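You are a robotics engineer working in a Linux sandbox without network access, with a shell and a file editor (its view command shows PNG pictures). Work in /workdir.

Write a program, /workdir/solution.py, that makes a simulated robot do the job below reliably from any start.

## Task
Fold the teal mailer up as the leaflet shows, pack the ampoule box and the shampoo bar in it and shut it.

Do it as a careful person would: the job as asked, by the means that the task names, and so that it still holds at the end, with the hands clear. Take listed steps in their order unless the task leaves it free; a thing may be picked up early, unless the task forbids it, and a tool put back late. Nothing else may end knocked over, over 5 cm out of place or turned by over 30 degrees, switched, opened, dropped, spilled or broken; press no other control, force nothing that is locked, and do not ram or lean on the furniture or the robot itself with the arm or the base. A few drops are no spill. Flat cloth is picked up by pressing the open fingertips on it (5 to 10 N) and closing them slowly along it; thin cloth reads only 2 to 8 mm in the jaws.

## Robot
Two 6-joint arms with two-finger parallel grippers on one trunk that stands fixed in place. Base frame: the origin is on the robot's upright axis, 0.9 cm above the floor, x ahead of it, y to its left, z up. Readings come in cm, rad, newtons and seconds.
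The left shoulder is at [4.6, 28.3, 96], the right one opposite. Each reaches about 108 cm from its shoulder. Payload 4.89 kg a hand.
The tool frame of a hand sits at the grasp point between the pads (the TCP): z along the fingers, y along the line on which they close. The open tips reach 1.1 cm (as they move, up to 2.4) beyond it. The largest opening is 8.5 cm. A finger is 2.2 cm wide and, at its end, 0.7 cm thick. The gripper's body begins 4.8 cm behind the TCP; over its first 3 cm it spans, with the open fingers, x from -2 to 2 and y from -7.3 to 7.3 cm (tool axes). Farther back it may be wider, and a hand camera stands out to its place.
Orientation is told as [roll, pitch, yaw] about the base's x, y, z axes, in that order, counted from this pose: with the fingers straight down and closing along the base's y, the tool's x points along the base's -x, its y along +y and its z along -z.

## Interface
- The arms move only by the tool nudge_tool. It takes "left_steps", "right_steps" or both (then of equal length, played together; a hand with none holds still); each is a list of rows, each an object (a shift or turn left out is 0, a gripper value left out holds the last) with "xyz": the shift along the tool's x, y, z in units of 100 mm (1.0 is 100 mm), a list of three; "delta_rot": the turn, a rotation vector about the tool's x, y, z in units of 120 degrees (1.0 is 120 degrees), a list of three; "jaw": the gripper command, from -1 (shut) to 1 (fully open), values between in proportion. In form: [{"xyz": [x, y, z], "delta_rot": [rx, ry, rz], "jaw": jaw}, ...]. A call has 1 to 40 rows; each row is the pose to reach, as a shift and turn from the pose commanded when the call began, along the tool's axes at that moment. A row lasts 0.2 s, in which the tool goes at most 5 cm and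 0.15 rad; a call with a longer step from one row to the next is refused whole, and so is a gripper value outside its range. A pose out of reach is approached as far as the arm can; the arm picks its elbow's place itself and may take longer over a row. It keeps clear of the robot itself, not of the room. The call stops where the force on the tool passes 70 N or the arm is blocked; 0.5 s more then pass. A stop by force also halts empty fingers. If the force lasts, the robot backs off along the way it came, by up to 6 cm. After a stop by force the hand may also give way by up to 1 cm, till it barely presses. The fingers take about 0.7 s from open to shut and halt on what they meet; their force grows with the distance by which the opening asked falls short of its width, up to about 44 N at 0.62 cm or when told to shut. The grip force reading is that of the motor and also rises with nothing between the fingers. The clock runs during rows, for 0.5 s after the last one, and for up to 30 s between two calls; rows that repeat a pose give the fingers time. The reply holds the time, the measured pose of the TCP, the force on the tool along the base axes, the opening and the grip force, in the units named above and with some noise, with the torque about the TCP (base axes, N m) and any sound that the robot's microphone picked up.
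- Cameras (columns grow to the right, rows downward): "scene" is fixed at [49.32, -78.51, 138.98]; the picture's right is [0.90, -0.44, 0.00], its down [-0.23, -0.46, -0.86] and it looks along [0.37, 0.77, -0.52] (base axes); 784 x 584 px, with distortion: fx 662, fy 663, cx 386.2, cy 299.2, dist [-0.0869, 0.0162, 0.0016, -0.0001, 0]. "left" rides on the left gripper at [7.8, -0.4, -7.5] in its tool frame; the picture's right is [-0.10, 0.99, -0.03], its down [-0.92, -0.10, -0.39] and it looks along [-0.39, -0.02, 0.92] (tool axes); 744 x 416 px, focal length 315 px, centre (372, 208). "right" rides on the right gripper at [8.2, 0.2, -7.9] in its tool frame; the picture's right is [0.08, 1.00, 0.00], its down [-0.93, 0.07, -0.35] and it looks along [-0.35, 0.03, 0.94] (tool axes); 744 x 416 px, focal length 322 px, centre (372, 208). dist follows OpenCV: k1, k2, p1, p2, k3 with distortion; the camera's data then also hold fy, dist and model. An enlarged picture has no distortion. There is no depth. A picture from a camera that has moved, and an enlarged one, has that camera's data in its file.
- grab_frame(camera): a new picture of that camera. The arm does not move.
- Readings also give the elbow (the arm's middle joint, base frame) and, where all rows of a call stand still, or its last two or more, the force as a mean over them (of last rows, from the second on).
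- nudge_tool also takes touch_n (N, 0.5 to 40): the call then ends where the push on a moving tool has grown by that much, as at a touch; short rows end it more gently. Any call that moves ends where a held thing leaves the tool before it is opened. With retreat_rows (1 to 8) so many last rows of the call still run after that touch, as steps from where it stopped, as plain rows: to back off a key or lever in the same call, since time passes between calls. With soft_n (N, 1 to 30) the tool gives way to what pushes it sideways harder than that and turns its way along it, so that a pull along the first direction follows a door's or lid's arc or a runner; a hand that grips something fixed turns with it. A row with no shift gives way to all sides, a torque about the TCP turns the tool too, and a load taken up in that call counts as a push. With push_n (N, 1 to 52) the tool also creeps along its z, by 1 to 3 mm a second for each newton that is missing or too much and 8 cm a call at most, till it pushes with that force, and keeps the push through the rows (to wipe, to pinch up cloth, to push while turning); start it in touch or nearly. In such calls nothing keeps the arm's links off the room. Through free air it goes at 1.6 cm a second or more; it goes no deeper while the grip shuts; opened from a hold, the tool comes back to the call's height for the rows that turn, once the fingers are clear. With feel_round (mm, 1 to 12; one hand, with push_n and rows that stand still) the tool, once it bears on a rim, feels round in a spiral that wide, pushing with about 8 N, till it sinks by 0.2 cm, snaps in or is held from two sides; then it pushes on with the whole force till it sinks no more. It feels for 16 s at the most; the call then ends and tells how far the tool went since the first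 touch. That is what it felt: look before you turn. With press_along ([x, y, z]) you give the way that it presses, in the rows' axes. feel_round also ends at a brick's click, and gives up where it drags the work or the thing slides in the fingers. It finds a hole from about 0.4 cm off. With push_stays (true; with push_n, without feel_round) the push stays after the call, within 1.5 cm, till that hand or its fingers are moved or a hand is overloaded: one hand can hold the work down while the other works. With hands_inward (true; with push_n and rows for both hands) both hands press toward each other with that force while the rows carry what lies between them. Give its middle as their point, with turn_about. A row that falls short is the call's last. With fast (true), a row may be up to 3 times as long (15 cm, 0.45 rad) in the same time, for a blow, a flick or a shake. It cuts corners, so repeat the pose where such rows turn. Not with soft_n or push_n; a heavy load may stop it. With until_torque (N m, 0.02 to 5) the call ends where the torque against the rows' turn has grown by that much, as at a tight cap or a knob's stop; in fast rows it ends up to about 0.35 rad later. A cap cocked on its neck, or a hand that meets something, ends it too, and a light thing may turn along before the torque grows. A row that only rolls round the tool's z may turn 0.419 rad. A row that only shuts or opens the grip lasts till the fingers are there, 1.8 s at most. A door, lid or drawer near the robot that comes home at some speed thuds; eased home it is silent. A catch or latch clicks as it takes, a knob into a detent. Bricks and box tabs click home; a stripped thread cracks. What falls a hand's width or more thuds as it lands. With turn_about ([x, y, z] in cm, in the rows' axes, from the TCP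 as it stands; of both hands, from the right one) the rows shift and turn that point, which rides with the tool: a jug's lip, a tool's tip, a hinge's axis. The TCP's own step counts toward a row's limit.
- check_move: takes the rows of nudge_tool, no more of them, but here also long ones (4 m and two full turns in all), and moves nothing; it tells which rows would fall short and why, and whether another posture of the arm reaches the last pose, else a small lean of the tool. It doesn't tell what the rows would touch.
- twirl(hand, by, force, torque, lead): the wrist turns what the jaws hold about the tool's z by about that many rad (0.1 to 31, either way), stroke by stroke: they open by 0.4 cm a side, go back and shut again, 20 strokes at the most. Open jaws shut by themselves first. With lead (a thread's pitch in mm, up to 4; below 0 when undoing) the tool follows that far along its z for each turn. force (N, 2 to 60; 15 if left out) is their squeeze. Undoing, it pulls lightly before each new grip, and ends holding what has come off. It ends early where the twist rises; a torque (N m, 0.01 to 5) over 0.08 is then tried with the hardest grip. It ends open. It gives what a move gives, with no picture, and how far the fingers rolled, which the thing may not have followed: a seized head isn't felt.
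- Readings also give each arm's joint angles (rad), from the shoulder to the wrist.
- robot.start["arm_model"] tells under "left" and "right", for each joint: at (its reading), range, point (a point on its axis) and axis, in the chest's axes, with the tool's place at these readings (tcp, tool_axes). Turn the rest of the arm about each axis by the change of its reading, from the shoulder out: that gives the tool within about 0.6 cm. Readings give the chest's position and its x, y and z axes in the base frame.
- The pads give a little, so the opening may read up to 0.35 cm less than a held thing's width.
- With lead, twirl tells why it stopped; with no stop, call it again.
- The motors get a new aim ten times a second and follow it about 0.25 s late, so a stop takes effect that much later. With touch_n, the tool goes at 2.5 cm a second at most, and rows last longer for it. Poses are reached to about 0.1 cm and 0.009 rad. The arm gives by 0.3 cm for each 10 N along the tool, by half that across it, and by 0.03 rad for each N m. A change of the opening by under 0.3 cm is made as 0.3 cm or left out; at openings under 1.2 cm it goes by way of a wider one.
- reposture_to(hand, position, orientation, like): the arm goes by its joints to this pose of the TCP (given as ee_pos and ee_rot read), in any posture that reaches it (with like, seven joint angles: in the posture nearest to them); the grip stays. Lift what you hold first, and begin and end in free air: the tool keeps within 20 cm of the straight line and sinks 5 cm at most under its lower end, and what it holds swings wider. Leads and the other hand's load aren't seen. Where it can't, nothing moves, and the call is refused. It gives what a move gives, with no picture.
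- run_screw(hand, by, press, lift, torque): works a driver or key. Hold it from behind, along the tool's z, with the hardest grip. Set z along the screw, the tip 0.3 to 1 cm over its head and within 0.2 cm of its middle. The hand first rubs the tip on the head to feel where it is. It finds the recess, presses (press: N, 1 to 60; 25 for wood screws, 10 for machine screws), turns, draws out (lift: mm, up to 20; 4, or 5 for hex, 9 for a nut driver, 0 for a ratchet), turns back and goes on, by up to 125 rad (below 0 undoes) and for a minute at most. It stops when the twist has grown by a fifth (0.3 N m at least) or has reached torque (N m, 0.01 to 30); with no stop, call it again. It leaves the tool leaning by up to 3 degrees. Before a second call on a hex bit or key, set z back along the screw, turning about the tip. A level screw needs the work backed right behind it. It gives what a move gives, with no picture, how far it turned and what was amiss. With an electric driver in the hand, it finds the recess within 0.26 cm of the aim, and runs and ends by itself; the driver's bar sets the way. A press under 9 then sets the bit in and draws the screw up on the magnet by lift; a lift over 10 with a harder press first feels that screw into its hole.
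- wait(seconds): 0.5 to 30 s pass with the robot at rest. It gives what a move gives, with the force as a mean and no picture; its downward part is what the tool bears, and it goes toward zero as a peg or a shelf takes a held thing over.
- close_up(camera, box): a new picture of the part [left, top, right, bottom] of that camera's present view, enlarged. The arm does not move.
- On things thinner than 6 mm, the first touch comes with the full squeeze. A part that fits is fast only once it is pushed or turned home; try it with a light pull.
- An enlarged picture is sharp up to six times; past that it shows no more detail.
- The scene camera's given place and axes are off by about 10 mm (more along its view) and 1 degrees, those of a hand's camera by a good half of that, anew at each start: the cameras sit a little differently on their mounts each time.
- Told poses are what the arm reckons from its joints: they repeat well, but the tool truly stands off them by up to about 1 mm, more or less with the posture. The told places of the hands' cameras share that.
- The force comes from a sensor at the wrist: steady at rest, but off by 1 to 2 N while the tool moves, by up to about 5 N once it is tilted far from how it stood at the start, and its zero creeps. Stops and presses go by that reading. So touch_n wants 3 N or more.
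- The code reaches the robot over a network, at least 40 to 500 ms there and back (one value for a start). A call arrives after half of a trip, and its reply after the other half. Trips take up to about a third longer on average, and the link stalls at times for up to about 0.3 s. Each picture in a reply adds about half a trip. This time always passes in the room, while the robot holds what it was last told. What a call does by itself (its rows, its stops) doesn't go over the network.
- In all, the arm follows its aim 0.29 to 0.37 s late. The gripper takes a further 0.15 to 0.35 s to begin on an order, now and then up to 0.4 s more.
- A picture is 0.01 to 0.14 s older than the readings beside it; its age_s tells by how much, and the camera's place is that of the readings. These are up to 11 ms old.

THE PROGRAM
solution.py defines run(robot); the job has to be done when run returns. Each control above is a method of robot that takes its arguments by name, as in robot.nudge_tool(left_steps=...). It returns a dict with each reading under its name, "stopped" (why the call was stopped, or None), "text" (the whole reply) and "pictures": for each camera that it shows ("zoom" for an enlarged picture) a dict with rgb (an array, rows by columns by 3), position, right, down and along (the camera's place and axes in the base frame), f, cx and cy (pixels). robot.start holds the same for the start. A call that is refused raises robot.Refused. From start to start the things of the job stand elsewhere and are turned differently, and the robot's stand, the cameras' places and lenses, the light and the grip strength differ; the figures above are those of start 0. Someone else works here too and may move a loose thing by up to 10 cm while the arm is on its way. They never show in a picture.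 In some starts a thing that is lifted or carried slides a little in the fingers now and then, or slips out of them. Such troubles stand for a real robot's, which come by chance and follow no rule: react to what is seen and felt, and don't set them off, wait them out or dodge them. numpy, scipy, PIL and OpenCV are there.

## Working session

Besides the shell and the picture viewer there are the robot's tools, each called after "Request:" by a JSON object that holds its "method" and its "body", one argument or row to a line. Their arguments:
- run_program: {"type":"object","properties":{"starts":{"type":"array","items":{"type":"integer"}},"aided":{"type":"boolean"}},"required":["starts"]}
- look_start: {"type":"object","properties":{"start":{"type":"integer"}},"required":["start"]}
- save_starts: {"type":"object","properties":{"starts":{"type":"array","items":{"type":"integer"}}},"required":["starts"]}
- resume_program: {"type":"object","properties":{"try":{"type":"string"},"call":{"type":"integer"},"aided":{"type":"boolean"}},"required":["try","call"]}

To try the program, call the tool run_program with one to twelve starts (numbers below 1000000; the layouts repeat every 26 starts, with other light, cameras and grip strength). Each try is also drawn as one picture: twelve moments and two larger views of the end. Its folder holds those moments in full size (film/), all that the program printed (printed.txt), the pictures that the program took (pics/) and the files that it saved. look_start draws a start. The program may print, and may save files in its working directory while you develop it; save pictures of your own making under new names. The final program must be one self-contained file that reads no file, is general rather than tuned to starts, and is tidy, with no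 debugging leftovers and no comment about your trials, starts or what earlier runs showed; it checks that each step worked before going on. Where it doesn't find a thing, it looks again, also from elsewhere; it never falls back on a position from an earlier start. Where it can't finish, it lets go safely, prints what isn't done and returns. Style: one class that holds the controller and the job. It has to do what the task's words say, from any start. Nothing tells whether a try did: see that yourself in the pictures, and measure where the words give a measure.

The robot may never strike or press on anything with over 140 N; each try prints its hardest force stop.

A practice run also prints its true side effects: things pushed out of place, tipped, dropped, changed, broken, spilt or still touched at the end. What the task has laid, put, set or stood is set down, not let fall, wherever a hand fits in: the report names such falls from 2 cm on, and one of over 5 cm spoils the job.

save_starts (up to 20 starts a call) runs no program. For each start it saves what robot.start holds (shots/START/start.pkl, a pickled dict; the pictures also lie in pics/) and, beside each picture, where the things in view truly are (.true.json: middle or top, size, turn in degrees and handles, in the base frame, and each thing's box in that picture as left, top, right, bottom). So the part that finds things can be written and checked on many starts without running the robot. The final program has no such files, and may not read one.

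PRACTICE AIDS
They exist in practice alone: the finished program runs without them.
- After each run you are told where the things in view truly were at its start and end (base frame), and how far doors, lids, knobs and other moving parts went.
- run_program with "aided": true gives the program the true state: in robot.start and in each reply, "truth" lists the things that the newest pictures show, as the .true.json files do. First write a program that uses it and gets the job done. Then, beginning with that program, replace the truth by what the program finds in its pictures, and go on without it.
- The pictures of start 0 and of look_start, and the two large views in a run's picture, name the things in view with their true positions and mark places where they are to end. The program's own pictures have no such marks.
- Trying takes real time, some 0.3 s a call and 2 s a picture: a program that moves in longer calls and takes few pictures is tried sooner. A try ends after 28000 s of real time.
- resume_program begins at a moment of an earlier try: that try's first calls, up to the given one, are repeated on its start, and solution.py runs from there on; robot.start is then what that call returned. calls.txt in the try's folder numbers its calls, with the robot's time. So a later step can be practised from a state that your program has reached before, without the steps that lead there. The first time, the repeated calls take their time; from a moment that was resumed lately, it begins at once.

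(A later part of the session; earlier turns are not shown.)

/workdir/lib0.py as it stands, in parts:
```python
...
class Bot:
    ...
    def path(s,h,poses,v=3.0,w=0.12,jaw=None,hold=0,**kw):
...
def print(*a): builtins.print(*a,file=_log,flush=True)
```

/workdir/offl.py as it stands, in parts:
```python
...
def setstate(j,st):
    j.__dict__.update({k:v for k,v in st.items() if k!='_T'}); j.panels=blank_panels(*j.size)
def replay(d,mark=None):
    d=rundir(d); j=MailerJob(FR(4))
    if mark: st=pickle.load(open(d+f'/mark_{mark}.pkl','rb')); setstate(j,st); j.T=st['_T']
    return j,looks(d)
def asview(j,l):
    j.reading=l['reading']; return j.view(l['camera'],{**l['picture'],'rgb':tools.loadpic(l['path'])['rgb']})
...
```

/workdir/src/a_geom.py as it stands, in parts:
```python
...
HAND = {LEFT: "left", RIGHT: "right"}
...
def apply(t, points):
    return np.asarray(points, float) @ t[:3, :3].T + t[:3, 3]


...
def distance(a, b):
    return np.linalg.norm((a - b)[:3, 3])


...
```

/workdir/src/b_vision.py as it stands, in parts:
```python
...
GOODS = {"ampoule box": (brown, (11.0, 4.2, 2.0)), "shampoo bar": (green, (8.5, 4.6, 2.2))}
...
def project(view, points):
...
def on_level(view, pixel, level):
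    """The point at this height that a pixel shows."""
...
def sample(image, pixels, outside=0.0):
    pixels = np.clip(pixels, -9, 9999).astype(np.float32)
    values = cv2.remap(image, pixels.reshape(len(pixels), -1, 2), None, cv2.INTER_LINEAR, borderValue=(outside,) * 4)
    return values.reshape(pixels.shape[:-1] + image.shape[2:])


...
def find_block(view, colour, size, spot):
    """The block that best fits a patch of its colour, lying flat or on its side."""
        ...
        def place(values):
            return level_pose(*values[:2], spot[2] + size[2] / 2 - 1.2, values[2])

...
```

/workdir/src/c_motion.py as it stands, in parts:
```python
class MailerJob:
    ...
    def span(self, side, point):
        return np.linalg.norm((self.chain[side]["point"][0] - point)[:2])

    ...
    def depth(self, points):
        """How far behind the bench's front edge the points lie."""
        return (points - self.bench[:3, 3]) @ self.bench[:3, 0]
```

```bash
cd /workdir && cat src/a_geom.py | sed -n 1,326p | grep -n -A14 -E "^def (grip_pose|tip_pose|leaning|backed|hand_bars|arm_inverse|block_gap)|^GOODS|^LEFT" | head -c 9000; grep -E "sight|measured|grip |TROUBLE" runs/064_start72/log.txt | cut -c1-200 | head -8
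```

```text
19:LEFT, RIGHT = 1, -1
20-HAND = {LEFT: "left", RIGHT: "right"}
21-CAMERAS = ("scene", "left", "right")
22-FINGERS_DOWN = np.diag([-1.0, 1.0, -1.0])
23-CARD = 0.28
24-TIP = 2.4
25-PAD_HALF_WIDTH = 1.1
26-FULL_OPENING = 8.5
27-ROOM = 2.0
28-TOUCH_OVERRUN = 0.04
29-LOW_THINGS = 3
30-SHEEN = 0.3
31-ATTEMPTS = 8
32-NO_PLACE = "there is no free place on the bench to work on the mailer"
33-HANDLE = ("back ear", LEFT)
--
107:def leaning(toward, lean):
108-    """Axes of a tool that points down, with its body and its camera leaning to one side."""
109-    return tool_axes(-cosd(lean) * Z - sind(lean) * toward, toward)
110-
111-
112-def tip_reach(opening):
113-    """How far the finger tips stand beyond the TCP at this opening."""
114-    return np.sqrt(5.75 ** 2 - (opening / 2 - 0.55) ** 2) - 3.32
115-
116-
117:def tip_pose(tip, axes, opening=0.0):
118-    return pose(tip - axes[:, 2] * tip_reach(opening), axes)
119-
120-
121-def holding_pose(x, y, toward, lean, opening):
122-    """The pose in which the finger tips stand on flat card."""
123-    return tip_pose(np.array([x, y, CARD / 2 + PAD_HALF_WIDTH * sind(lean)]), leaning(toward, lean), opening)
124-
125-
126:def grip_pose(size, grip, lean, pitch=0.0):
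127-    """A hand across a block, near one end; with a pitch, that end is raised while the other stays on the ground."""
128-    length, width, height = size
129-    raised = turn_about(np.array([-grip.end * length / 2, 0, -height / 2]), -grip.end * Y, pitch)
130-    axes = leaning(grip.end * X, lean) @ turn(Z, grip.roll)
131-    tip = apply(raised, (grip.end * (length / 2 - 2.6), 0, height / 2 - 0.6))
132-    return tip_pose(tip + 0.6 * cosd(grip.lean) * axes[:, 2], axes, width)
133-
134-
135-def finger_corners():
136-    """Corners of the shut fingers in the tool's frame."""
137-    outline = [(1.1, 0.7, TIP), (0.7, 1.3, 1.8), (1.1, 0.7, -1.35), (0.7, 1.3, -1.0)]
138-    return np.array([(i * x, k * y, z) for x, y, z in outline for i in (-1, 1) for k in (-1, 1)])
139-
140-
--
148:def backed(t, length):
149-    return t @ pose(-length * Z)
150-
151-
152:def hand_bars(opening):
153-    """Half a hand as rounded bars: both ends in the tool's y and z, the radius, and the span in x."""
154-    h, tip = opening / 2, tip_reach(opening)
155-    knuckle, elbow = (h + 2.5, tip - 5.0), (5.6 + 0.26 * h, -6.4 - 0.5 * h)
156-    return [((h + 0.35, tip - 0.35), (h + 0.35, tip - 3.4), 0.35, -1.1, 1.1),
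157-            ((h + 0.9, tip - 1.0), (h + 0.9, tip - 3.4), 0.4, -0.7, 0.7),
158-            ((h + 1.1, tip - 3.8), knuckle, 0.6, -1.4, 1.4),
159-            (knuckle, elbow, 0.6, -1.4, 1.4),
160-            (elbow, (3.0, -8.0), 0.6, -1.4, 1.4),
161-            ((h + 1.1, tip - 4.2), (1.3, -7.0), 0.6, -2.0, 2.0),
162-            ((0.0, -6.9), (1.9, -6.9), 2.0, -2.0, 2.0),
163-            ((0.0, -12.0), (0.0, -30.0), 3.8, -3.8, 3.8),
164-            ((0.0, -10.0), (0.0, -11.0), 1.7, -5.4, -3.1),
165-            ((0.0, -9.9), (0.3, -9.9), 1.9, 3.1, 9.8)]
166-
--
293:def arm_inverse(chain, target):
294-    """Joint angles for a pose, with the elbow and the wrist as at the start; else None."""
295-    base, shoulder, elbow, wrist, hub, flange = chain["point"]
296-    across = chain["axis"][1]
297-    upper, fore = (np.linalg.norm(np.cross(d, across)) for d in (elbow - shoulder, wrist - elbow))
298-    offset = (hub - base) @ across
299-    along = target[:3, 2]
300-    centre = target[:3, 3] - along * ((chain["tool"][:3, 3] - hub) @ chain["tool"][:3, 2]) - base
301-    span = np.hypot(*centre[:2])
302-    if span < abs(offset) + 5:
303-        return None
304-    heading = np.arctan2(centre[1], centre[0]) - np.arcsin(offset / span)
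305-    ahead = np.array([np.cos(heading), np.sin(heading), 0])
306-    side = np.cross(Z, ahead)
307-    link = np.cross(along, side)
774 #132 sight scene [111. -47.  80.] 0.92 R[-4,-1,34]o4.2 | e(0.19,-0.05,0.07,0.1)
790 #136 measured sh0.78 [9.67 4.61 2.03] true[8.2, 4.4, 2.1] off[46.73 27.97 -0.63] yaw47.6 tilt0(2) inbox[  5.4 -37.2   1.6]  | e(0.09,-0.03,0.07,0.1)
790 #137 == TROUBLE pack the ampoule box: it lies out of reach grips<fetch<pack  | e(0.09,-0.03,0.07,0.1)
796 #142 sight scene [111. -47.  80.] 0.95  | e(0.02,-0.09,0.07,0.5)
805 #146 measured sh0.75 [9.66 4.58 2.04] true[8.2, 4.4, 2.1] off[46.43 28.42  0.5 ] yaw46.9 tilt0(1) inbox[  5.3 -37.2   1.6]  | e(0.02,-0.09,0.07,0.5)
805 #147 == TROUBLE pack the ampoule box: it lies out of reach grips<fetch<pack  | e(0.02,-0.09,0.07,0.5)
811 #152 sight scene [111. -47.  80.] 0.89  | e(0.02,-0.09,0.07,0.5)
820 #156 measured sh0.78 [9.7  4.61 2.04] true[8.2, 4.4, 2.1] off[46.82 27.86 -0.45] yaw47.7 tilt0(2) inbox[  5.3 -37.2   1.6]  | e(0.02,-0.09,0.07,0.5)
```

View /workdir/runs/064_start72/film.png

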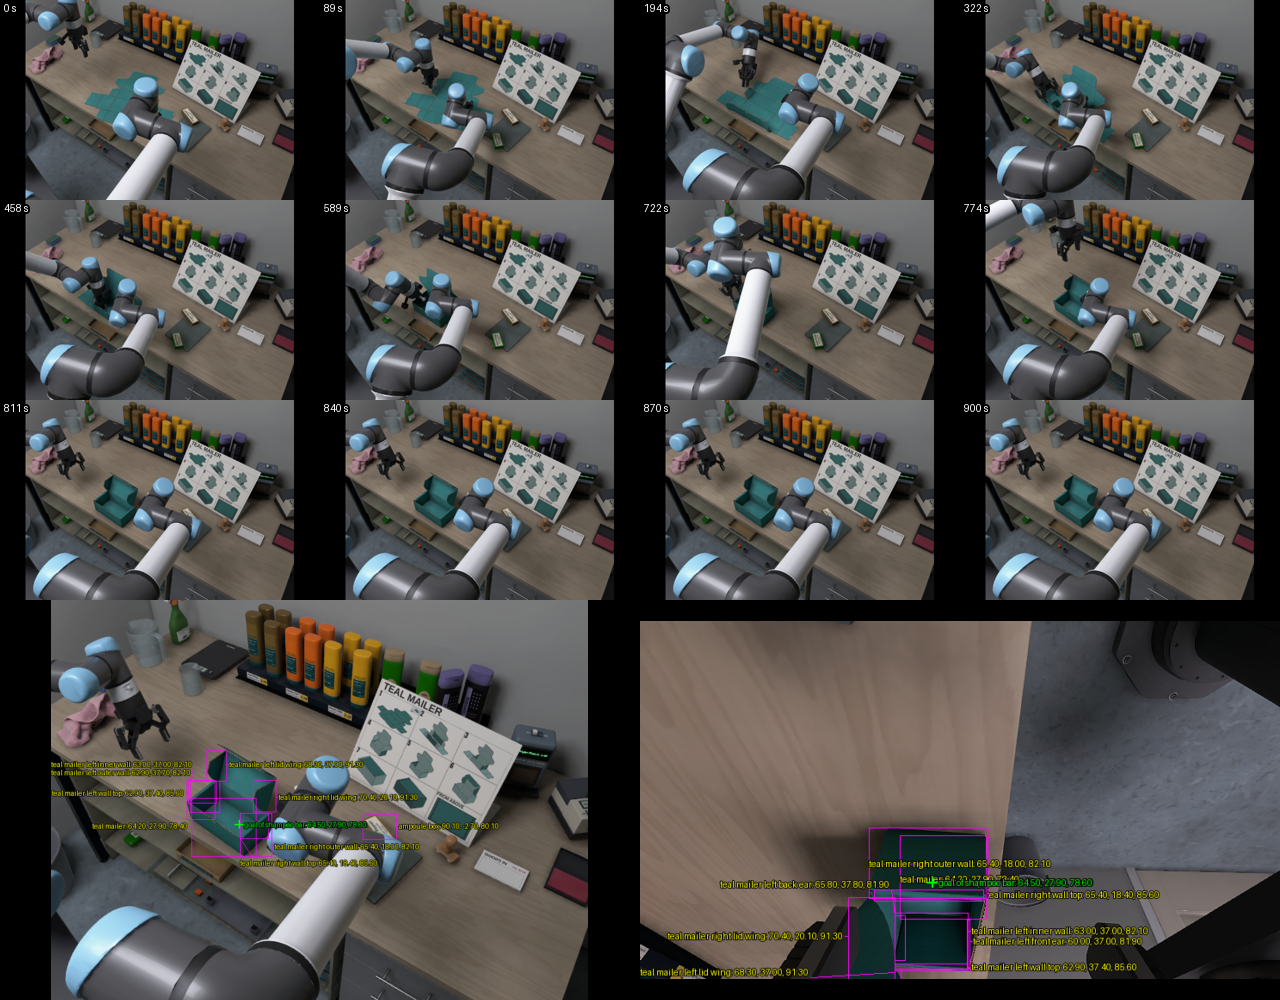

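```bash
cd /workdir && ls runs/064_start72/pics | grep png | sed -n 125,142p; grep -n -A22 -E "^def (brown|green|teal|find_block|fit_block)|^GOODS" src/b_vision.py | head -c 9000; cat mont.py
```

```text
394_scene.png
395_left.png
396_right.png
399_scene.png
400_left.png
401_right.png
410_scene.png
411_left.png
412_right.png
414_scene.png
415_zoom.png
419_right.png
420_zoom.png
422_right.png
423_zoom.png
424_zoom.png
426_scene.png
427_left.png
10:def teal(tint):
11-    return np.minimum(tint[..., 0], 0.8 * tint[..., 1]) - 0.45
12-
13-
14:def green(tint):
15-    return np.minimum(tint[..., 0] - tint[..., 1] - 0.18, tint[..., 0] - 0.4)
16-
17-
18:def brown(tint):
19-    return np.minimum(-1.8 * tint[..., 1] - 0.45, 1 - 5 * tint[..., 0])
20-
21-
22:GOODS = {"ampoule box": (brown, (11.0, 4.2, 2.0)), "shampoo bar": (green, (8.5, 4.6, 2.2))}
23-
24-
25-def bare_wood(view):
26-    """Where a view shows the bench; white paper has much the same tint, but is brighter."""
27-    alike = (np.abs(cv2.blur(view.tint, (3, 3))) < (0.06, 0.09)).all(axis=-1) & (view.hidden == 0)
28-    bright = view.rgb.sum(axis=-1)
29-    usual = np.median(bright[alike]) if alike.any() else 0
30-    return np.float32(cv2.medianBlur(np.uint8(alike & (bright < 1.3 * usual)), 5))
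31-
32-
33-def told_frame(picture):
34-    return pose(picture["position"], np.column_stack([picture[key] for key in ("right", "down", "along")]))
35-
36-
37-def project(view, points):
38-    local = (points - view.frame[:3, 3]) @ view.frame[:3, :3]
39-    depth = np.maximum(local[..., 2], 0.5)
40-    x, y = local[..., 0] / depth, local[..., 1] / depth
41-    if view.lens is not None:
42-        k1, k2, p1, p2, k3 = view.lens
43-        r2 = np.minimum(x * x + y * y, 1.5)
44-        gain = 1 + r2 * (k1 + r2 * (k2 + r2 * k3)) + 2 * (p1 * y + p2 * x)
--
276:def fit_block(views, block, spread, reaches=(1.5, 1, 0.5, 0.3, 0.3)):
277-    """A block's place and size, each within its spread, by its outline in the views; `share` tells how well it fits."""
278-    def state(values):
279-        return pose(values[:3]) @ block.place @ small_pose(np.r_[0, 0, 0, values[3:6]]), block.size + values[6:]
280-
281-    def misses(values):
282-        place, size = state(values)
283-        return np.concatenate([edge_misses(m, apply(place, m.shares * size)) for m in matches])
284-
285-    values = np.zeros(9)
286-    for reach in reaches:
287-        matches = [match_block(view, block.colour, *state(values), reach) for view in views]
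288-        values = settle(misses, values, np.maximum(spread, 0.001), reach / 2.5)
289-    place, size = state(values)
290-    share = (np.abs(misses(values)) < 0.13).sum() / sum(m.expected for m in matches)
291-    return SimpleNamespace(colour=block.colour, place=place, size=size, share=share)
292-
293-
294:def find_block(view, colour, size, spot):
295-    """The block that best fits a patch of its colour, lying flat or on its side."""
296-    view.votes = np.float32(np.where(colour(view.tint) > 0, 1, -0.05) * (1 - view.hidden))[::2, ::2].copy()
297-    fits = []
298-    for size in np.take(size, [(0, 1, 2), (0, 2, 1)]):
299-        def place(values):
300-            return level_pose(*values[:2], spot[2] + size[2] / 2 - 1.2, values[2])
301-
302-        def cover(values):
303-            return overlap([view], block_faces(place(values), size))
304-
305-        best, _ = max((climb(cover, (*spot[:2], heading), (2, 2, 16)) for heading in (0, 45, 90, 135)),
306-                      key=lambda pair: pair[1])
307-        block = SimpleNamespace(colour=colour, place=place(best), size=size)
308-        fits.append(fit_block([view], block, np.r_[2, 2, 0.5, 2, 2, 15, 0.025 * size + 0.03]))
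309-    return fits[int(fits[1].share > fits[0].share + 0.1)]
310-
311-
312-def dividing_line(cells, votes):
313-    """A frame on the line that has the best votes just beyond it, and the worst ones just before it."""
314-    def best_at(heading):
315-        bins = np.int32(2 * cells @ turn(Z, heading) @ X + 200)
316-        step = np.convolve(np.bincount(bins, votes), np.repeat([1, -1], 16), "same")
import sys
from PIL import Image, ImageDraw
def mont(out,files,cols=3,w=600):
    ims=[Image.open(f).convert('RGB') for f in files]
    ims=[i.resize((w,int(i.height*w/i.width)),Image.LANCZOS) for i in ims]
    rows=[ims[i:i+cols] for i in range(0,len(ims),cols)]
    W=Image.new('RGB',(w*cols,sum(max(i.height for i in r) for r in rows)))
    y=0;k=0
    for r in rows:
        for j,i in enumerate(r):
            W.paste(i,(j*w,y)); ImageDraw.Draw(W).text((j*w+4,y+4),files[k].split('/')[-1],fill=(255,255,0));k+=1
        y+=max(i.height for i in r)
    W.save(out)
if __name__=='__main__':
    mont('view/m.png',sys.argv[3:],int(sys.argv[1]),int(sys.argv[2]))
```

```bash
cd /workdir && P=runs/064_start72/pics; python3 mont.py 3 520 $P/414_scene.png $P/415_zoom.png $P/419_right.png $P/420_zoom.png $P/422_right.png $P/423_zoom.png; sed -n '/^def match_block/,/^def fit_block/p;/^def blobs/,/^$/p' src/b_vision.py; cat t_item.py | head -50
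```

```text
def blobs(mask, count):
    """The middles of the largest patches of a mask."""
    _, _, stats, middles = cv2.connectedComponentsWithStats(mask.astype(np.uint8))
    return [middles[i] for i in 1 + np.argsort(-stats[1:, 4])[:count] if stats[i, 4] > 40]

def match_block(view, colour, place, size, reach):
    """Find the edges that a block's outline should show, up to `reach` cm from where they are expected."""
    eye, rows = apply(np.linalg.inv(place), view.frame[:3, 3]) / size, []
    for seen, unseen in itertools.permutations((X, Y, Z, -X, -Y, -Z), 2):
        along = np.cross(seen, unseen)
        if along.any() and eye @ seen > 0.5 > eye @ unseen:
            rows += [((seen + unseen) / 2 + share * along, along, unseen)
                     for share in np.linspace(-0.35, 0.35, 3 + int(abs(along @ size)))]
    shares, along, outward = map(np.array, zip(*rows))
    points = apply(place, shares * size)
    pixels, normals = edge_normals(view, points, along @ place[:3, :3].T, outward @ place[:3, :3].T)
    pixel_size = ((points - view.frame[:3, 3]) @ view.frame[:3, 2]).clip(1) / view.focal[0]
    found, good = find_edges(view, pixels, normals, colour, np.minimum(reach / pixel_size, 40), SHEEN)
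    return SimpleNamespace(view=view, shares=shares[good], pixels=found[good], normals=normals[good],
                           pixel_size=pixel_size[good],
                           expected=max((sample(view.hidden, pixels, 1.0) == 0).sum(), 0.6 * len(points)))


def fit_block(views, block, spread, reaches=(1.5, 1, 0.5, 0.3, 0.3)):
from offl import *
import time
for s in range(0,26):
    j=job(s); T=tools.truth(s); v=j.view('scene',j.robot.start['pictures']['scene']); j.learn_wood([v]); o=[]
    for name,(colour,size) in GOODS.items():
        for pixel in blobs((colour(v.tint) > 0) & (v.hidden == 0), 12):
            spot = on_level(v, pixel, j.base[2, 3] + 1.7)
            if min(j.span(a,spot) for a in HAND)<112:
                t=time.time(); b=find_block(v,colour,size,spot); o.append(f"{name[0]} {np.linalg.norm(b.place[:3,3]-T[name]['centre']):.0f}:{b.share:.2f}{'S' if b.size[2]>3 else ''}")
    print(s,*o,'%.1f'%(time.time()-t))
```

View /workdir/view/m.png

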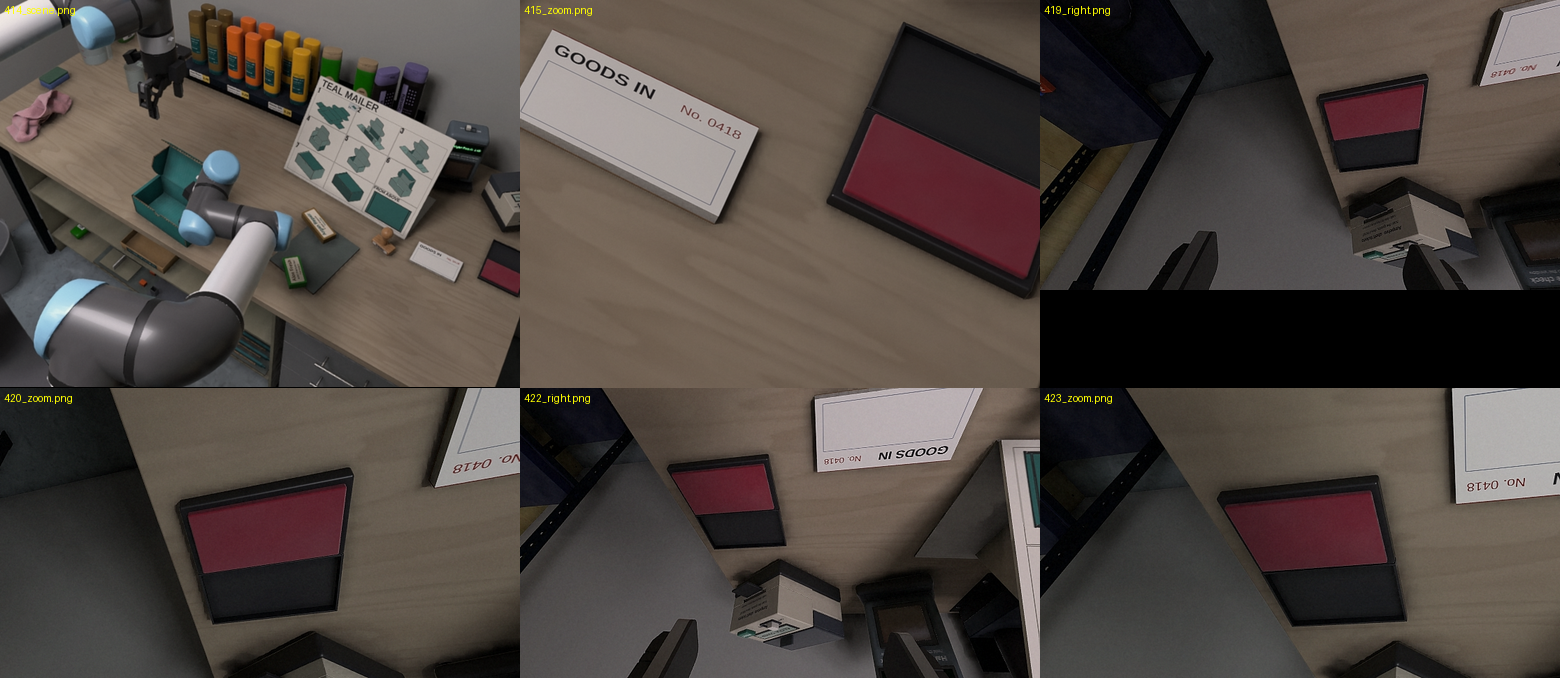

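```bash
cd /workdir && cat offl.py; ls shots | tr '\n' ' '; ls shots/3 shots/3/pics; python3 -c "
import json;d=json.load(open('shots/3/pics/000_scene.true.json'));print(str(d)[:900])"; grep -h " sight " runs/0[56]*/log.txt | awk '{print $4}' | sort | uniq -c; for d in runs/0[56]*; do n=$(grep -c " sight " $d/log.txt 2>/dev/null); m=$(grep -c " measured " $d/log.txt 2>/dev/null); echo -n "$(basename $d):$n/$m "; done
```

```text
import numpy as np, pickle, glob
src=''.join(open(p).read() for p in sorted(glob.glob('src/?_*.py')))
src=src.replace("    return joints if inside.all() else None","    global LASTQ; LASTQ=joints\n    return joints if inside.all() else None")
exec(src)
import tools
def hand_gap(t,o,p): return bar_gaps(t,o,p).min(0)
class FR:
    Refused=KeyError
    def __init__(s,n): s.start=tools.start(n)
def job(n):
    j=MailerJob(FR(n)); T=tools.truth(n); m=T['teal mailer']
    j.size=np.array([m['size'][0],m['size'][1],m['size'][1]*.62]); j.panels=blank_panels(*j.size)
    j.base=pose(m['centre'],turn(Z,m['yaw']+90)); return j
def marked(run,name,n=4):
    j=job(n); st=pickle.load(open(glob.glob(f'runs/{run:03d}_*')[0]+f'/mark_{name}.pkl','rb')); st.pop('chain',None)
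    j.__dict__.update(st); j.panels=blank_panels(*j.size); return j
def gaps(j,t,opening=0,folds=None,lim=1.0):
    po=panel_poses(j.panels,j.base,{**j.folds,**(folds or {})}); o={}
    for n,p in j.panels.items():
        g=hand_gap(t,opening,apply(po[n],panel_points(p[3],.3))).min()-CARD/2
        if g<lim: o[n]=round(g,1)
    g=np.mgrid[-25:25:.7,-25:25:.7].reshape(2,-1).T+t[:2,3]; g=np.c_[g,np.full(len(g),j.base[2,3]-CARD/2)]
    g=hand_gap(t,opening,g).min()
    if g<lim: o['table']=round(g,1)
    return {k:float(v) for k,v in o.items()}

def draw(j,views,path='view/m.png',cols=3,w=620):
    ims=[]
    for v in views:
        im=(255*(v.rgb/255)**.7).astype(np.uint8); im[v.hidden>0,0]=110; im=im[...,::-1].copy()
        po=panel_poses(j.panels,j.base,j.folds)
        for n,p in j.panels.items():
            q=ahead_of(v,apply(po[n],p[3]))
            if len(q): cv2.polylines(im,[np.int32(project(v,q)*16)],True,(0,255,255),1,cv2.LINE_AA,4)
        for m in getattr(j,'matches',[]):
            if m.view is v:
                for p in m.pixels: cv2.circle(im,tuple(np.int32(p*16)),20,(0,0,255),-1,cv2.LINE_AA,4)
        ims.append(cv2.resize(im,(w,int(w*im.shape[0]/im.shape[1])),interpolation=cv2.INTER_AREA))
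    rows=[]
    for i in range(0,len(ims),cols):
        h=max(m.shape[0] for m in ims[i:i+cols]); r=np.hstack([np.pad(m,((0,h-m.shape[0]),(0,0),(0,0))) for m in ims[i:i+cols]]); rows.append(np.pad(r,((0,0),(0,w*cols-r.shape[1]),(0,0))))
    cv2.imwrite(path,np.vstack(rows))
def heading(B): return np.degrees(np.arctan2(B[1,0],B[0,0]))

def looks(d):
    out=[]; f=open(d+'/looks.pkl','rb')
    pics=[p for p in sorted(glob.glob(d+'/pics/*.png'),key=lambda p:int(p.split('/')[-1].split('_')[0])) if not p.split('/')[-1].startswith('000_')]
    try:
        while 1: out.append(pickle.load(f))
    except EOFError: pass
    if out and 'zoom' not in out[0]: pics=[p for p in pics if not p.endswith('zoom.png')]
    for l,p in zip(out,pics): l['path']=p
    return out
def rundir(r): return glob.glob(f'runs/{r:03d}_*')[0] if isinstance(r,int) else 'runs/'+r
def setstate(j,st):
    j.__dict__.update({k:v for k,v in st.items() if k!='_T'}); j.panels=blank_panels(*j.size)
def replay(d,mark=None):
    d=rundir(d); j=MailerJob(FR(4))
    if mark: st=pickle.load(open(d+f'/mark_{mark}.pkl','rb')); setstate(j,st); j.T=st['_T']
    return j,looks(d)
def asview(j,l):
    j.reading=l['reading']; return j.view(l['camera'],{**l['picture'],'rgb':tools.loadpic(l['path'])['rgb']})
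class Got(Exception): pass
def needs_of(j,step,*a):
    def f(needs,inside=(),outside=()): raise Got(needs,inside,outside)
    j.arrange=f
    try: step(*a,0)
    except Got as g: return g.args
    finally: del j.arrange
0 1 10 11 12 13 14 15 16 17 18 19 2 20 21 22 23 24 25 3 4 5 6 7 8 9 shots/3:
pics
start.pkl

shots/3/pics:
000_left.json
000_left.png
000_left.true.json
000_right.json
000_right.png
000_right.true.json
000_scene.json
000_scene.png
000_scene.true.json
{'time_s': 0.0, 'things': [{'name': 'teal mailer', 'centre': [76.9, 15.2, 78.2], 'size': [17.7, 11.9, 0.3], 'yaw': -66.0, 'tilt': 0, 'foot_top_z': [78.0, 78.3], 'box': [324, 321, 399, 413]}, {'name': 'ampoule box', 'centre': [83.9, -15.9, 79.7], 'size': [10.3, 3.9, 1.9], 'yaw': -163.0, 'tilt': 0, 'foot_top_z': [78.8, 80.6], 'box': [370, 213, 423, 237]}, {'name': 'teal mailer inside', 'top': [77.3, 15.4, 78.3], 'size': [13.2, 9.2], 'yaw': -66.0}, {'name': 'shampoo bar', 'centre': [71.3, -16.4, 79.8], 'size': [8.0, 4.3, 2.2], 'yaw': -123.0, 'tilt': 0, 'foot_top_z': [78.8, 80.9], 'box': [433, 223, 480, 260]}, {'name': 'kit board', 'centre': [79.4, -17.0, 78.4], 'size': [13.9, 18.8, 0.7], 'yaw': -89.0, 'tilt': 0, 'foot_top_z': [78.0, 78.8], 'box': [362, 196, 475, 272]}, {'name': 'teal mailer left front ear', 'centre': [63.7, 21.5, 78.2], 'handles': [[63.3, 23.4, 78.2]], 'moves': 'turns', 'ax
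     20 left
     15 right
    165 scene
050_start38:0/0 051_start35:5/4 051_start37:4/4 051_start38:9/6 051_start42:6/4 051_start46:3/4 051_start47:10/6 051_start48:12/4 051_start49:3/4 051_start50:3/4 052_start49:0/0 053_start38:0/0 054_start37:13/6 055_start37:10/6 056_start37:4/4 057_start37:3/2 058_start37:12/7 059_start37:2/3 060_start37:12/1 061_start37:1/2 062_start52:/ 062_start53:/ 062_start54:/ 062_start55:/ 062_start56:/ 062_start57:/ 063_start58:7/6 063_start59:6/5 063_start60:3/4 063_start61:2/4 063_start62:3/4 063_start63:2/4 063_start64:9/5 063_start65:4/4 063_start66:5/6 063_start67:4/4 064_start68:7/4 064_start69:3/4 064_start70:0/0 064_start71:4/4 064_start72:8/8 064_start73:4/4 064_start74:3/4 064_start75:7/6 064_start76:3/4 064_start77:4/6 
```

```bash
cd /workdir && python3 mont.py 5 400 $(for i in 0 1 2 3 4 5 6 7 8 9 10 11 12 13 14 15 16 17 18 19 20 21 22 23 24; do echo shots/$i/pics/000_scene.png; done)
```

```text
(no output)
```

View /workdir/view/m.png

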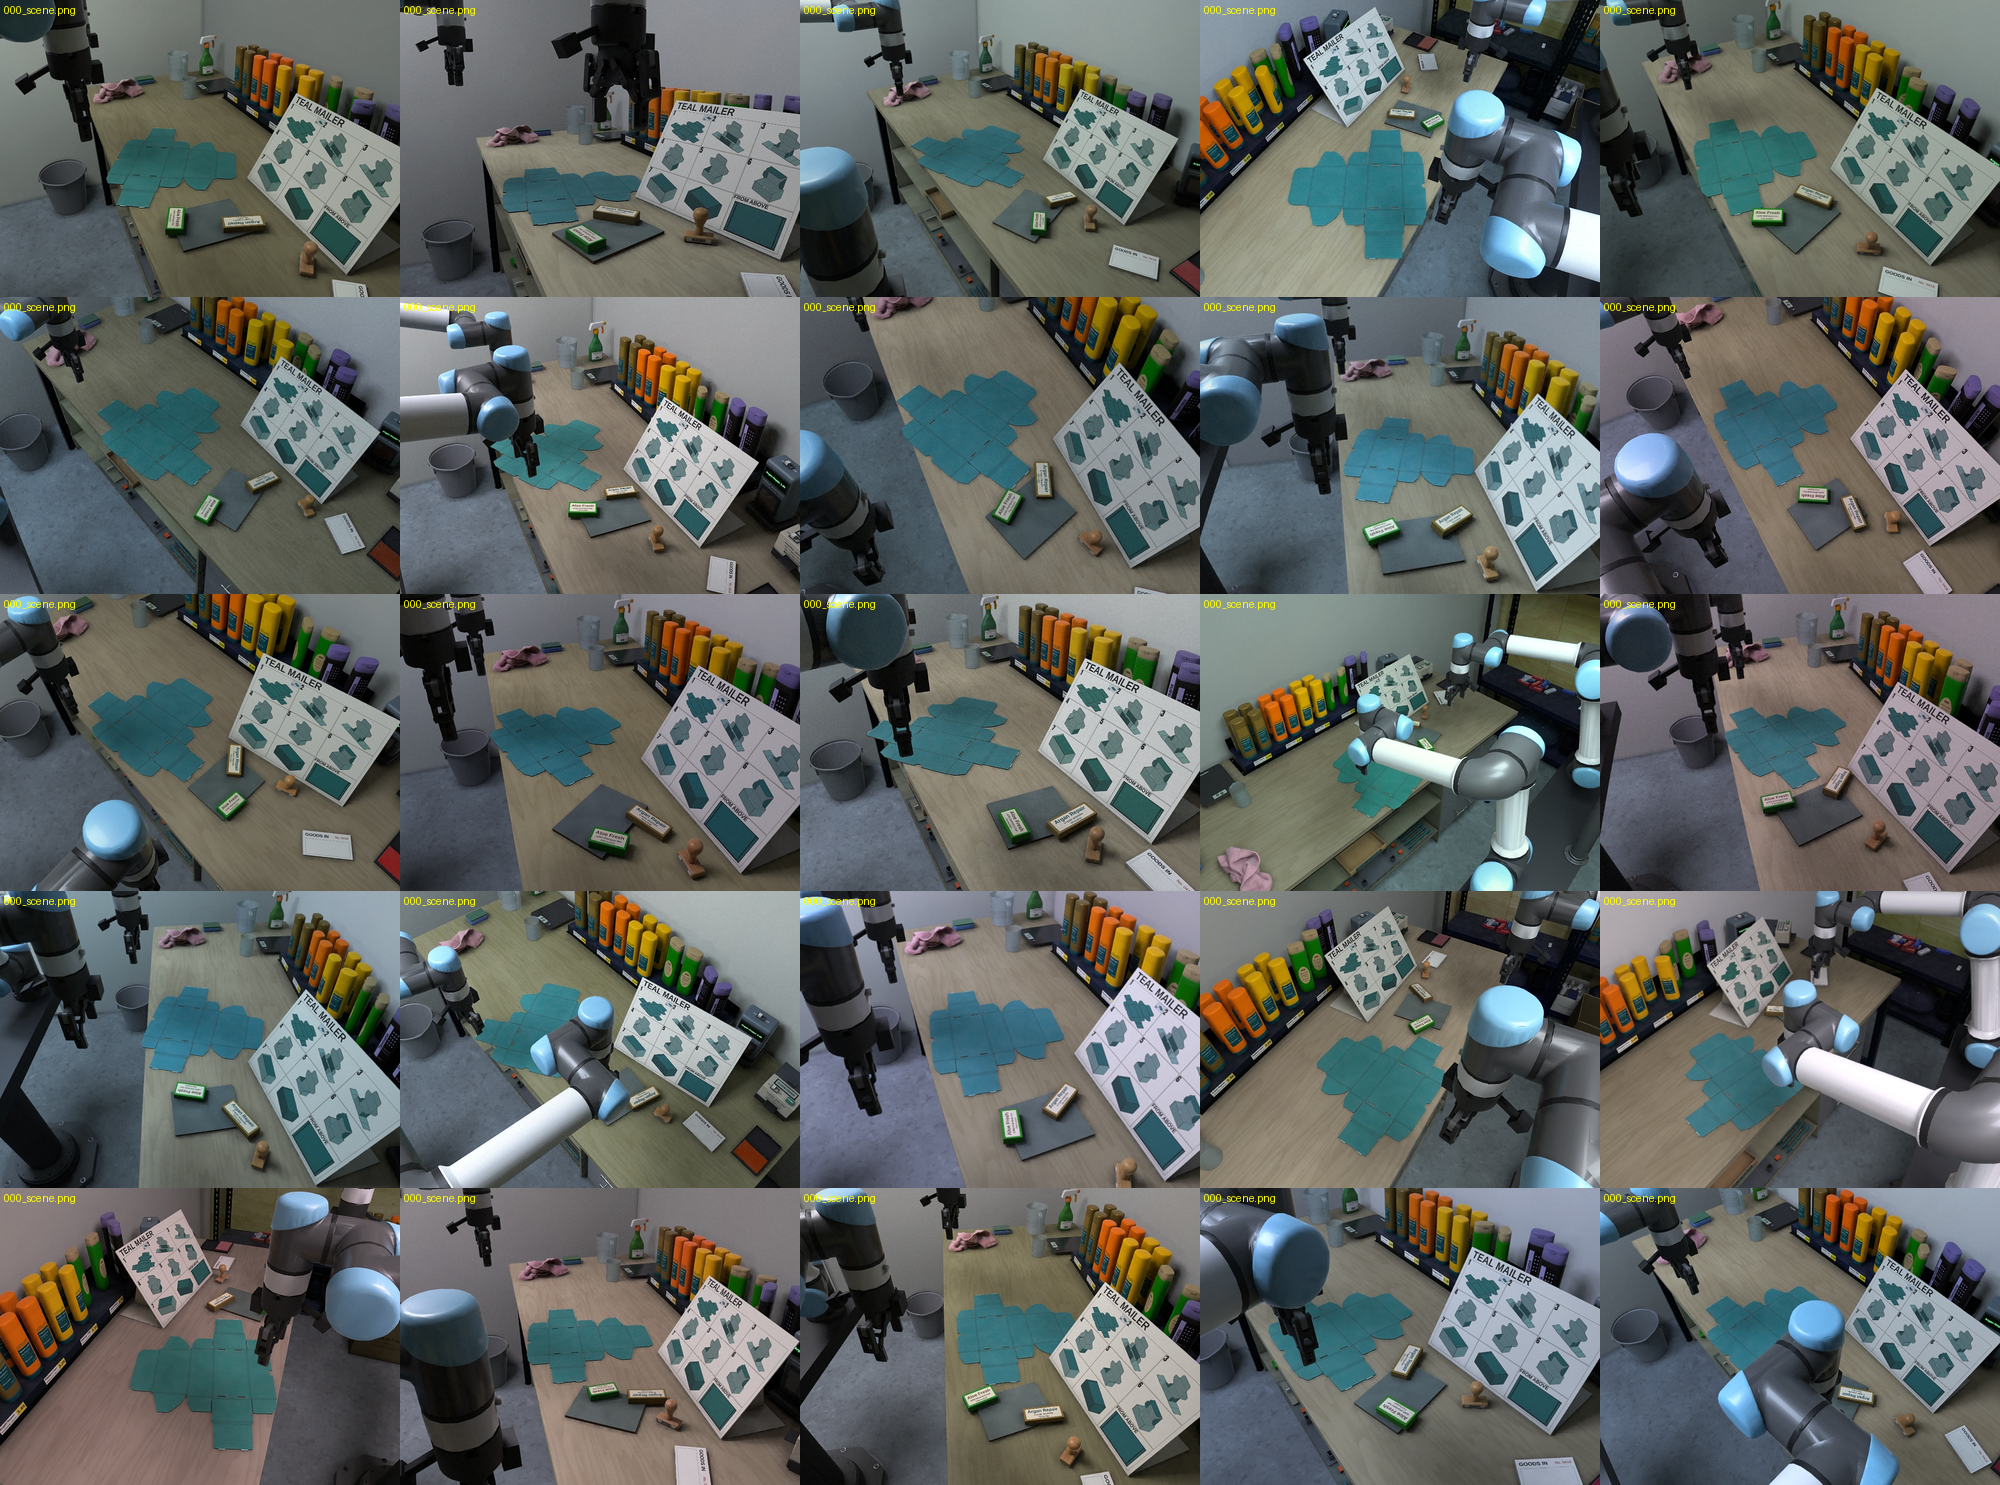

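```bash
cd /workdir && cat tools.py | head -40; cat src/dev.py | cut -c1-260 | head -80
```

```text
import numpy as np, cv2, json, pickle, glob
from PIL import Image
def loadpic(path):
    c=json.load(open(path.replace('.png','.json'))); c['rgb']=np.array(Image.open(path).convert('RGB')); return c
def project(c,P):
    d=np.asarray(P,float)-np.array(c['position']); z=d@np.array(c['along'])
    x=d@np.array(c['right'])/z; y=d@np.array(c['down'])/z
    if c.get('dist') is not None:
        k1,k2,p1,p2,k3=c['dist']; r2=x*x+y*y; g=1+k1*r2+k2*r2**2+k3*r2**3
        x,y=x*g+2*p1*x*y+p2*(r2+2*x*x), y*g+p1*(r2+2*y*y)+2*p2*x*y
    return np.stack([c['cx']+c['f']*x,c['cy']+c.get('fy',c['f'])*y],-1)
def rectify(c,o,th,xr=(-20,35),yr=(-30,30),s=20):
    X=np.array([np.cos(th),np.sin(th),0]);Y=np.array([-np.sin(th),np.cos(th),0])
    xs=np.arange(xr[1],xr[0],-1/s); ys=np.arange(yr[1],yr[0],-1/s)
    P=np.array(o)+xs[:,None,None]*X+ys[None,:,None]*Y
    uv=(project(c,P)-.5).astype(np.float32)
    return cv2.remap(c['rgb'],uv[...,0],uv[...,1],cv2.INTER_LINEAR)
def truth(s):
    d={}
    for c in ['scene','left','right']:
        for t in json.load(open(f'shots/{s}/pics/000_{c}.true.json'))['things']: d[t['name'].replace('teal mailer ','')]=t
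    return d
def start(s): return pickle.load(open(f'shots/{s}/start.pkl','rb'))
def lastrun(): return sorted(glob.glob('runs/*'))[-1]

# ======================= development harness
import sys, pickle, time, base64, copy, traceback
_log=open('log.txt','w'); _looks=open('looks.pkl','wb')
def log(*a): print(*a,file=_log,flush=True)
NAMES={'front wall':'front','back wall':'back','lid':'lid','tuck flap':'flap'}
for _s,_n in HAND.items():
    for _a,_b in (('front ear','front ear'),('back ear','back ear'),('outer wall','outer'),('wall top','top'),('inner wall','inner'),('lid wing','wing')):
        NAMES[f'{_n} {_a}']=(_b,_s)
def short(k): return k if isinstance(k,str) else ('L' if k[1]>0 else 'R')+''.join(w[0] for w in k[0].split())
STAGES='survey handle front back lbe lfe rbe ears sqf square rside lside lwing wings flap ampoule shampoo shut'.split()
class Spy:
    def __init__(s,r):
        s.r=r; s.Refused=r.Refused; s.start=dict(r.start); s.T={}; s.fresh=[]; s.up(r.start)
    def up(s,r):
        if 'truth' in r:
            s.fresh=[t['name'].replace('teal mailer ','') for t in r['truth']]
            for n,t in zip(s.fresh,r['truth']): s.T[n]=t
    def __getattr__(s,name):
        def f(**kw):
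            r=getattr(s.r,name)(**kw); s.up(r)
            if name in('grab_frame','close_up'):
                c=kw['camera']; j=s.job
                pickle.dump(dict(camera=c,zoom=name=='close_up',picture={k:v for k,v in r['pictures']['zoom' if name=='close_up' else c].items() if k!='rgb'},reading={k:v for k,v in j.reading.items() if k not in('pictures','text','truth','arm_model')},
                                 T={n:s.T[n] for n in s.fresh},state=j.state()),_looks); _looks.flush(); j.npic+=1
            if name in('nudge_tool','reposture_to','wait'):
                extra=[l[:150] for l in r['text'].split('\n') if not l.startswith(('time','stops so far','left_','right_','chest','left joints','right joints')) and 'changed by as much' not in l and ('left the tool' not in l or s.job.load)]
                if extra: log('  NOTE',r['time'],extra)
            return r
        return f
class Dev(MailerJob):
    def __init__(s,robot,state=None):
        spy=Spy(robot); spy.job=s
        st=pickle.loads(base64.b64decode(state)) if state else {}
        if st:
            spy.T={**st.pop('_T'),**spy.T}; s.robot=spy; s.reading=spy.start; s.__dict__.update({'locked':{},'clicks':0,'load':None,'packed':{},**st}); s.panels=blank_panels(*s.size)
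            if 'stage' in st and 'done' not in st: s.done=STAGES.index(s.stage)+1
            if 'locked' not in st:
                for d in HAND:
                    if s.folds.get(('outer',d),0)>80: s.locked.update({(n,d):90 for n in ("outer", "top", "inner", "front ear", "back ear")},front=88.5,back=88.5)
                s.folds.update(s.locked)
        else: super().__init__(spy); s.scam={k:v for k,v in robot.start['pictures']['scene'].items() if k!='rgb'}
        s.npic=0; s.shown={}; s.troubles=RuntimeError,robot.Refused
    def state(s): return {k:v for k,v in s.__dict__.items() if k not in('robot','reading','panels','matches','views','troubles','until') and not callable(v)}
    def mark(s,name):
        if ' ' in name:
            s.done=getattr(s,'done',0)+1; name=STAGES[s.done-1]; s.note('== '+name)
            if name=='survey' and s.robot.T: log(s.size.round(2),s.robot.T['teal mailer']['size'])
        s.reading=s.robot.wait(seconds=.5)
        pickle.dump({**s.state(),'_T':s.robot.T},open(f'mark_{name}.pkl','wb')); log('MARK',name,s.reading['time'])
    def shot(s,size=42,at=None):
        cam=s.scam; P=s.base[:3,3]+[0,0,6] if at is None else at
        d=P-cam['position']; z=d@cam['along']; u=cam['cx']+cam['f']*(d@cam['right'])/z; v=cam['cy']+cam['f']*(d@cam['down'])/z; k=cam['f']*size/z/2
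        u=np.clip(u,k,784-k); v=np.clip(v,.75*k,584-.75*k)
        s.robot.close_up(camera='scene',box=[int(max(0,u-k)),int(max(0,v-.75*k)),int(min(784,u+k)),int(min(584,v+.75*k))])
    def note(s,tag,pic=0,block=None):
        if block:
            tag+=f" sh{block.share:.2f} {block.size.round(2)}"
            t=s.robot.T.get('ampoule box' if block.size[0]>9.7 else 'shampoo bar')
            if t: tag+=f" {'' if t['name'] in s.robot.fresh else '~'}true{t['size']} off{apply(np.linalg.inv(block.place),t['centre']).round(2)} yaw{(np.degrees(np.arctan2(block.place[1,0],block.place[0,0]))-t['yaw']+90)%180-90:.1f} tilt{t['tilt']}({np.degrees
        if 'TROUBLE' in tag: e=sys.exc_info()[1]; tag+=f': {e} '+'<'.join(f.name for f in traceback.extract_tb(e.__traceback__)[:0:-1])
        if s.base is None: return log(tag)
        if pic: s.shot()
        T=s.robot.T; r=s.reading; txt=f"{r['time']:.0f} #{s.npic} {tag} "+' '.join(f"{h[0].upper()}{np.round(r[h+'_force']).astype(int).tolist()}o{r[h+'_opening']:.1f}".replace(' ','') for h in('left','right') if np.linalg.norm(r[h+'_force'])>3.5)
        if 'teal mailer' in T:
            m=T['teal mailer']; e=-apply(np.linalg.inv(s.base),m['centre']); h=(np.degrees(np.arctan2(s.base[1,0],s.base[0,0]))-m['yaw']-90+180)%360-180
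            txt+=f" |{'' if 'teal mailer' in s.robot.fresh else '~'} e({e[0]:.2f},{e[1]:.2f},{e[2]:.2f},{h:.1f})"+(f" tilt{m['tilt']}" if m['tilt'] else '')
            for n,k in NAMES.items():
                if n in s.robot.fresh:
                    v=(T[n]['now'],s.folds.get(k,0)); o=s.shown.get(n,(0,0))
                    if max(abs(v[0]-o[0]),abs(v[1]-o[1]))>1.4: txt+=f" {short(k)}={v[0]:.0f}"+(f"({v[1]:.0f})" if abs(v[1]-o[1])>.01 else ''); s.shown[n]=v
        log(txt)
    def steps(s): return super().steps()[getattr(s,'done',0):getattr(s,'until',99)]
def run(robot): main(Dev(robot,STATE))
```

```bash
cd /workdir && cat > t_alike.py <<'E'
from offl import *
import sys,os
def feats(v,b):
    g=np.mgrid[-.3:.31:.05,-.25:.26:.1,.5:.6].reshape(3,-1).T
    px=project(v,apply(b.place,g*b.size)); return (b.colour(sample(v.tint,px))<0).mean()
out=[]
for d in sys.argv[2:]:
    if not os.path.exists(d+'/mark_flap.pkl'): continue
    j,L=replay(os.path.basename(d),'flap'); T=dict(j.T); n=0
    Ls=[l for l in L if l['state'].get('done',0)==15 and not l['zoom']][:4]
    for l in L:
        if l['state'].get('done',0)<15: T.update(l['T'])
    for l in Ls:
        T.update(l['T']); setstate(j,l['state']); v=asview(j,l)
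        for name,(colour,size) in GOODS.items():
            m=(colour(v.tint) > 0) & (v.hidden == 0)
            _,lab,st,mid=cv2.connectedComponentsWithStats(np.uint8(m))
            for i in 1+np.argsort(-st[1:,4])[:12]:
                if st[i,4]<=40: continue
                spot=on_level(v,mid[i],j.bench[2,3]+1.7)
                if j.depth(spot)>-2 and min(j.span(a,spot) for a in HAND)<125:
                    b=find_block(v,colour,size,spot)
                    out.append(dict(run=d[5:],cam=l['camera'],name=name,off=np.linalg.norm(b.place[:3,3]-T[name]['centre']),share=b.share,tint=np.median(v.tint[lab==i],0),lo=np.percentile(v.tint[lab==i][:,0],5),label=feats(v,b),side=b.size[2]>3,far=distance(b.place,j.base),path=l['path'],px=mid[i]))
pickle.dump(out,open(sys.argv[1],'wb'))
E
export OMP_NUM_THREADS=1; (time python3 t_alike.py /tmp/a1.pkl runs/051_* runs/063_start5* runs/063_start6[012]) 2>&1 | grep -v "^$" & python3 t_alike.py /tmp/a2.pkl runs/063_start6[3-7] runs/064_*; wait
python3 - <<'E'
import pickle,numpy as np
o=pickle.load(open('/tmp/a1.pkl','rb'))+pickle.load(open('/tmp/a2.pkl','rb'))
for n in('ampoule box','shampoo bar'):
    t=[r for r in o if r['name']==n and r['off']<2 and r['share']>.55]
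    print(n,len(t),'tint',np.percentile([r['tint'] for r in t],[0,10,50,90,100],axis=0).round(2).tolist(),'lo',np.percentile([r['lo'] for r in t],[0,10,50]).round(2),'label',np.percentile([r['label'] for r in t],[0,5,50]).round(2),'far',np.percentile([r['far'] for r in t],[0,50,100]).round())
    for r in o:
        if r['name']==n and r['off']>4 and r['share']>.45: print('  ',r['run'],r['cam'],'off%.0f sh%.2f lab%.2f far%.0f'%(r['off'],r['share'],r['label'],r['far']),r['tint'].round(2),'S'*int(r['side']))
E
```

```text
real	0m29.359s
user	0m26.721s
sys	0m0.365s
ampoule box 75 tint [[-0.22, -0.6], [-0.15, -0.51], [-0.11, -0.44], [-0.07, -0.36], [-0.06, -0.29]] lo [-0.3  -0.18 -0.14] label [1. 1. 1.] far [24. 40. 52.]
   051_start35 scene off77 sh0.50 lab0.67 far121 [-0.73 -0.39] 
   051_start37 right off43 sh0.53 lab0.38 far89 [-0.55 -0.46] 
   051_start46 right off72 sh0.63 lab1.00 far62 [-0.12 -0.72] S
   051_start47 scene off9 sh0.46 lab0.00 far53 [-0.23 -0.38] S
   051_start48 left off5 sh0.54 lab0.99 far43 [-0.07 -0.36] 
   051_start48 right off69 sh0.66 lab1.00 far66 [ 0.05 -0.94] 
   051_start49 right off23 sh0.45 lab0.51 far57 [-0.27 -0.51] S
   051_start49 scene off99 sh0.45 lab0.94 far69 [-0.35 -0.3 ] 
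   051_start50 right off19 sh0.50 lab0.62 far62 [-0.19 -0.49] S
   063_start58 left off24 sh0.47 lab1.00 far63 [-0.22 -0.46] S
   063_start60 right off18 sh0.49 lab0.77 far56 [-0.23 -0.42] S
   063_start64 right off40 sh0.63 lab1.00 far88 [-0.78 -0.31] 
   063_start66 scene off55 sh0.52 lab0.59 far93 [-1.06 -0.59] 
   063_start67 scene off43 sh0.50 lab0.00 far90 [-0.81 -0.55] 
   063_start67 scene off5 sh0.52 lab0.77 far51 [-0.12 -0.45] 
   064_start71 scene off49 sh0.56 lab0.00 far90 [-1.01 -1.78] 
   064_start71 right off18 sh0.48 lab0.13 far60 [-0.19 -0.5 ] 
   064_start72 scene off50 sh0.97 lab0.00 far89 [-0.73 -0.38] 
   064_start72 right off49 sh0.72 lab0.00 far88 [-0.73 -0.37] 
   064_start72 right off90 sh0.50 lab0.53 far128 [-0.03 -0.36] S
   064_start72 right off91 sh0.50 lab0.46 far129 [-0.01 -0.32] S
   064_start72 right off91 sh0.50 lab0.47 far128 [-0.81 -1.04] S
   064_start72 right off50 sh0.66 lab0.08 far89 [-0.73 -0.37] 
   064_start72 scene off50 sh0.97 lab0.00 far89 [-0.73 -0.38] 
   064_start73 scene off45 sh0.52 lab0.00 far87 [-0.44 -0.55] 
   064_start74 scene off72 sh0.50 lab0.00 far66 [ 0.01 -0.56] 
   064_start74 right off80 sh0.67 lab1.00 far65 [ 0.03 -0.64] S
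   064_start74 right off111 sh0.50 lab1.00 far85 [-0.21 -0.32] 
   064_start75 scene off58 sh0.48 lab0.08 far91 [-0.6  -0.54] 
   064_start75 scene off58 sh0.52 lab0.08 far91 [-0.6  -0.54] 
   064_start76 scene off75 sh0.52 lab0.00 far73 [ 0.01 -0.48] S
   064_start77 scene off54 sh0.66 lab0.49 far80 [-1.17 -0.35] 
shampoo bar 48 tint [[0.66, -0.1], [0.78, 0.05], [0.91, 0.22], [1.07, 0.34], [1.11, 0.4]] lo [0.44 0.44 0.47] label [1. 1. 1.] far [24. 35. 48.]
```

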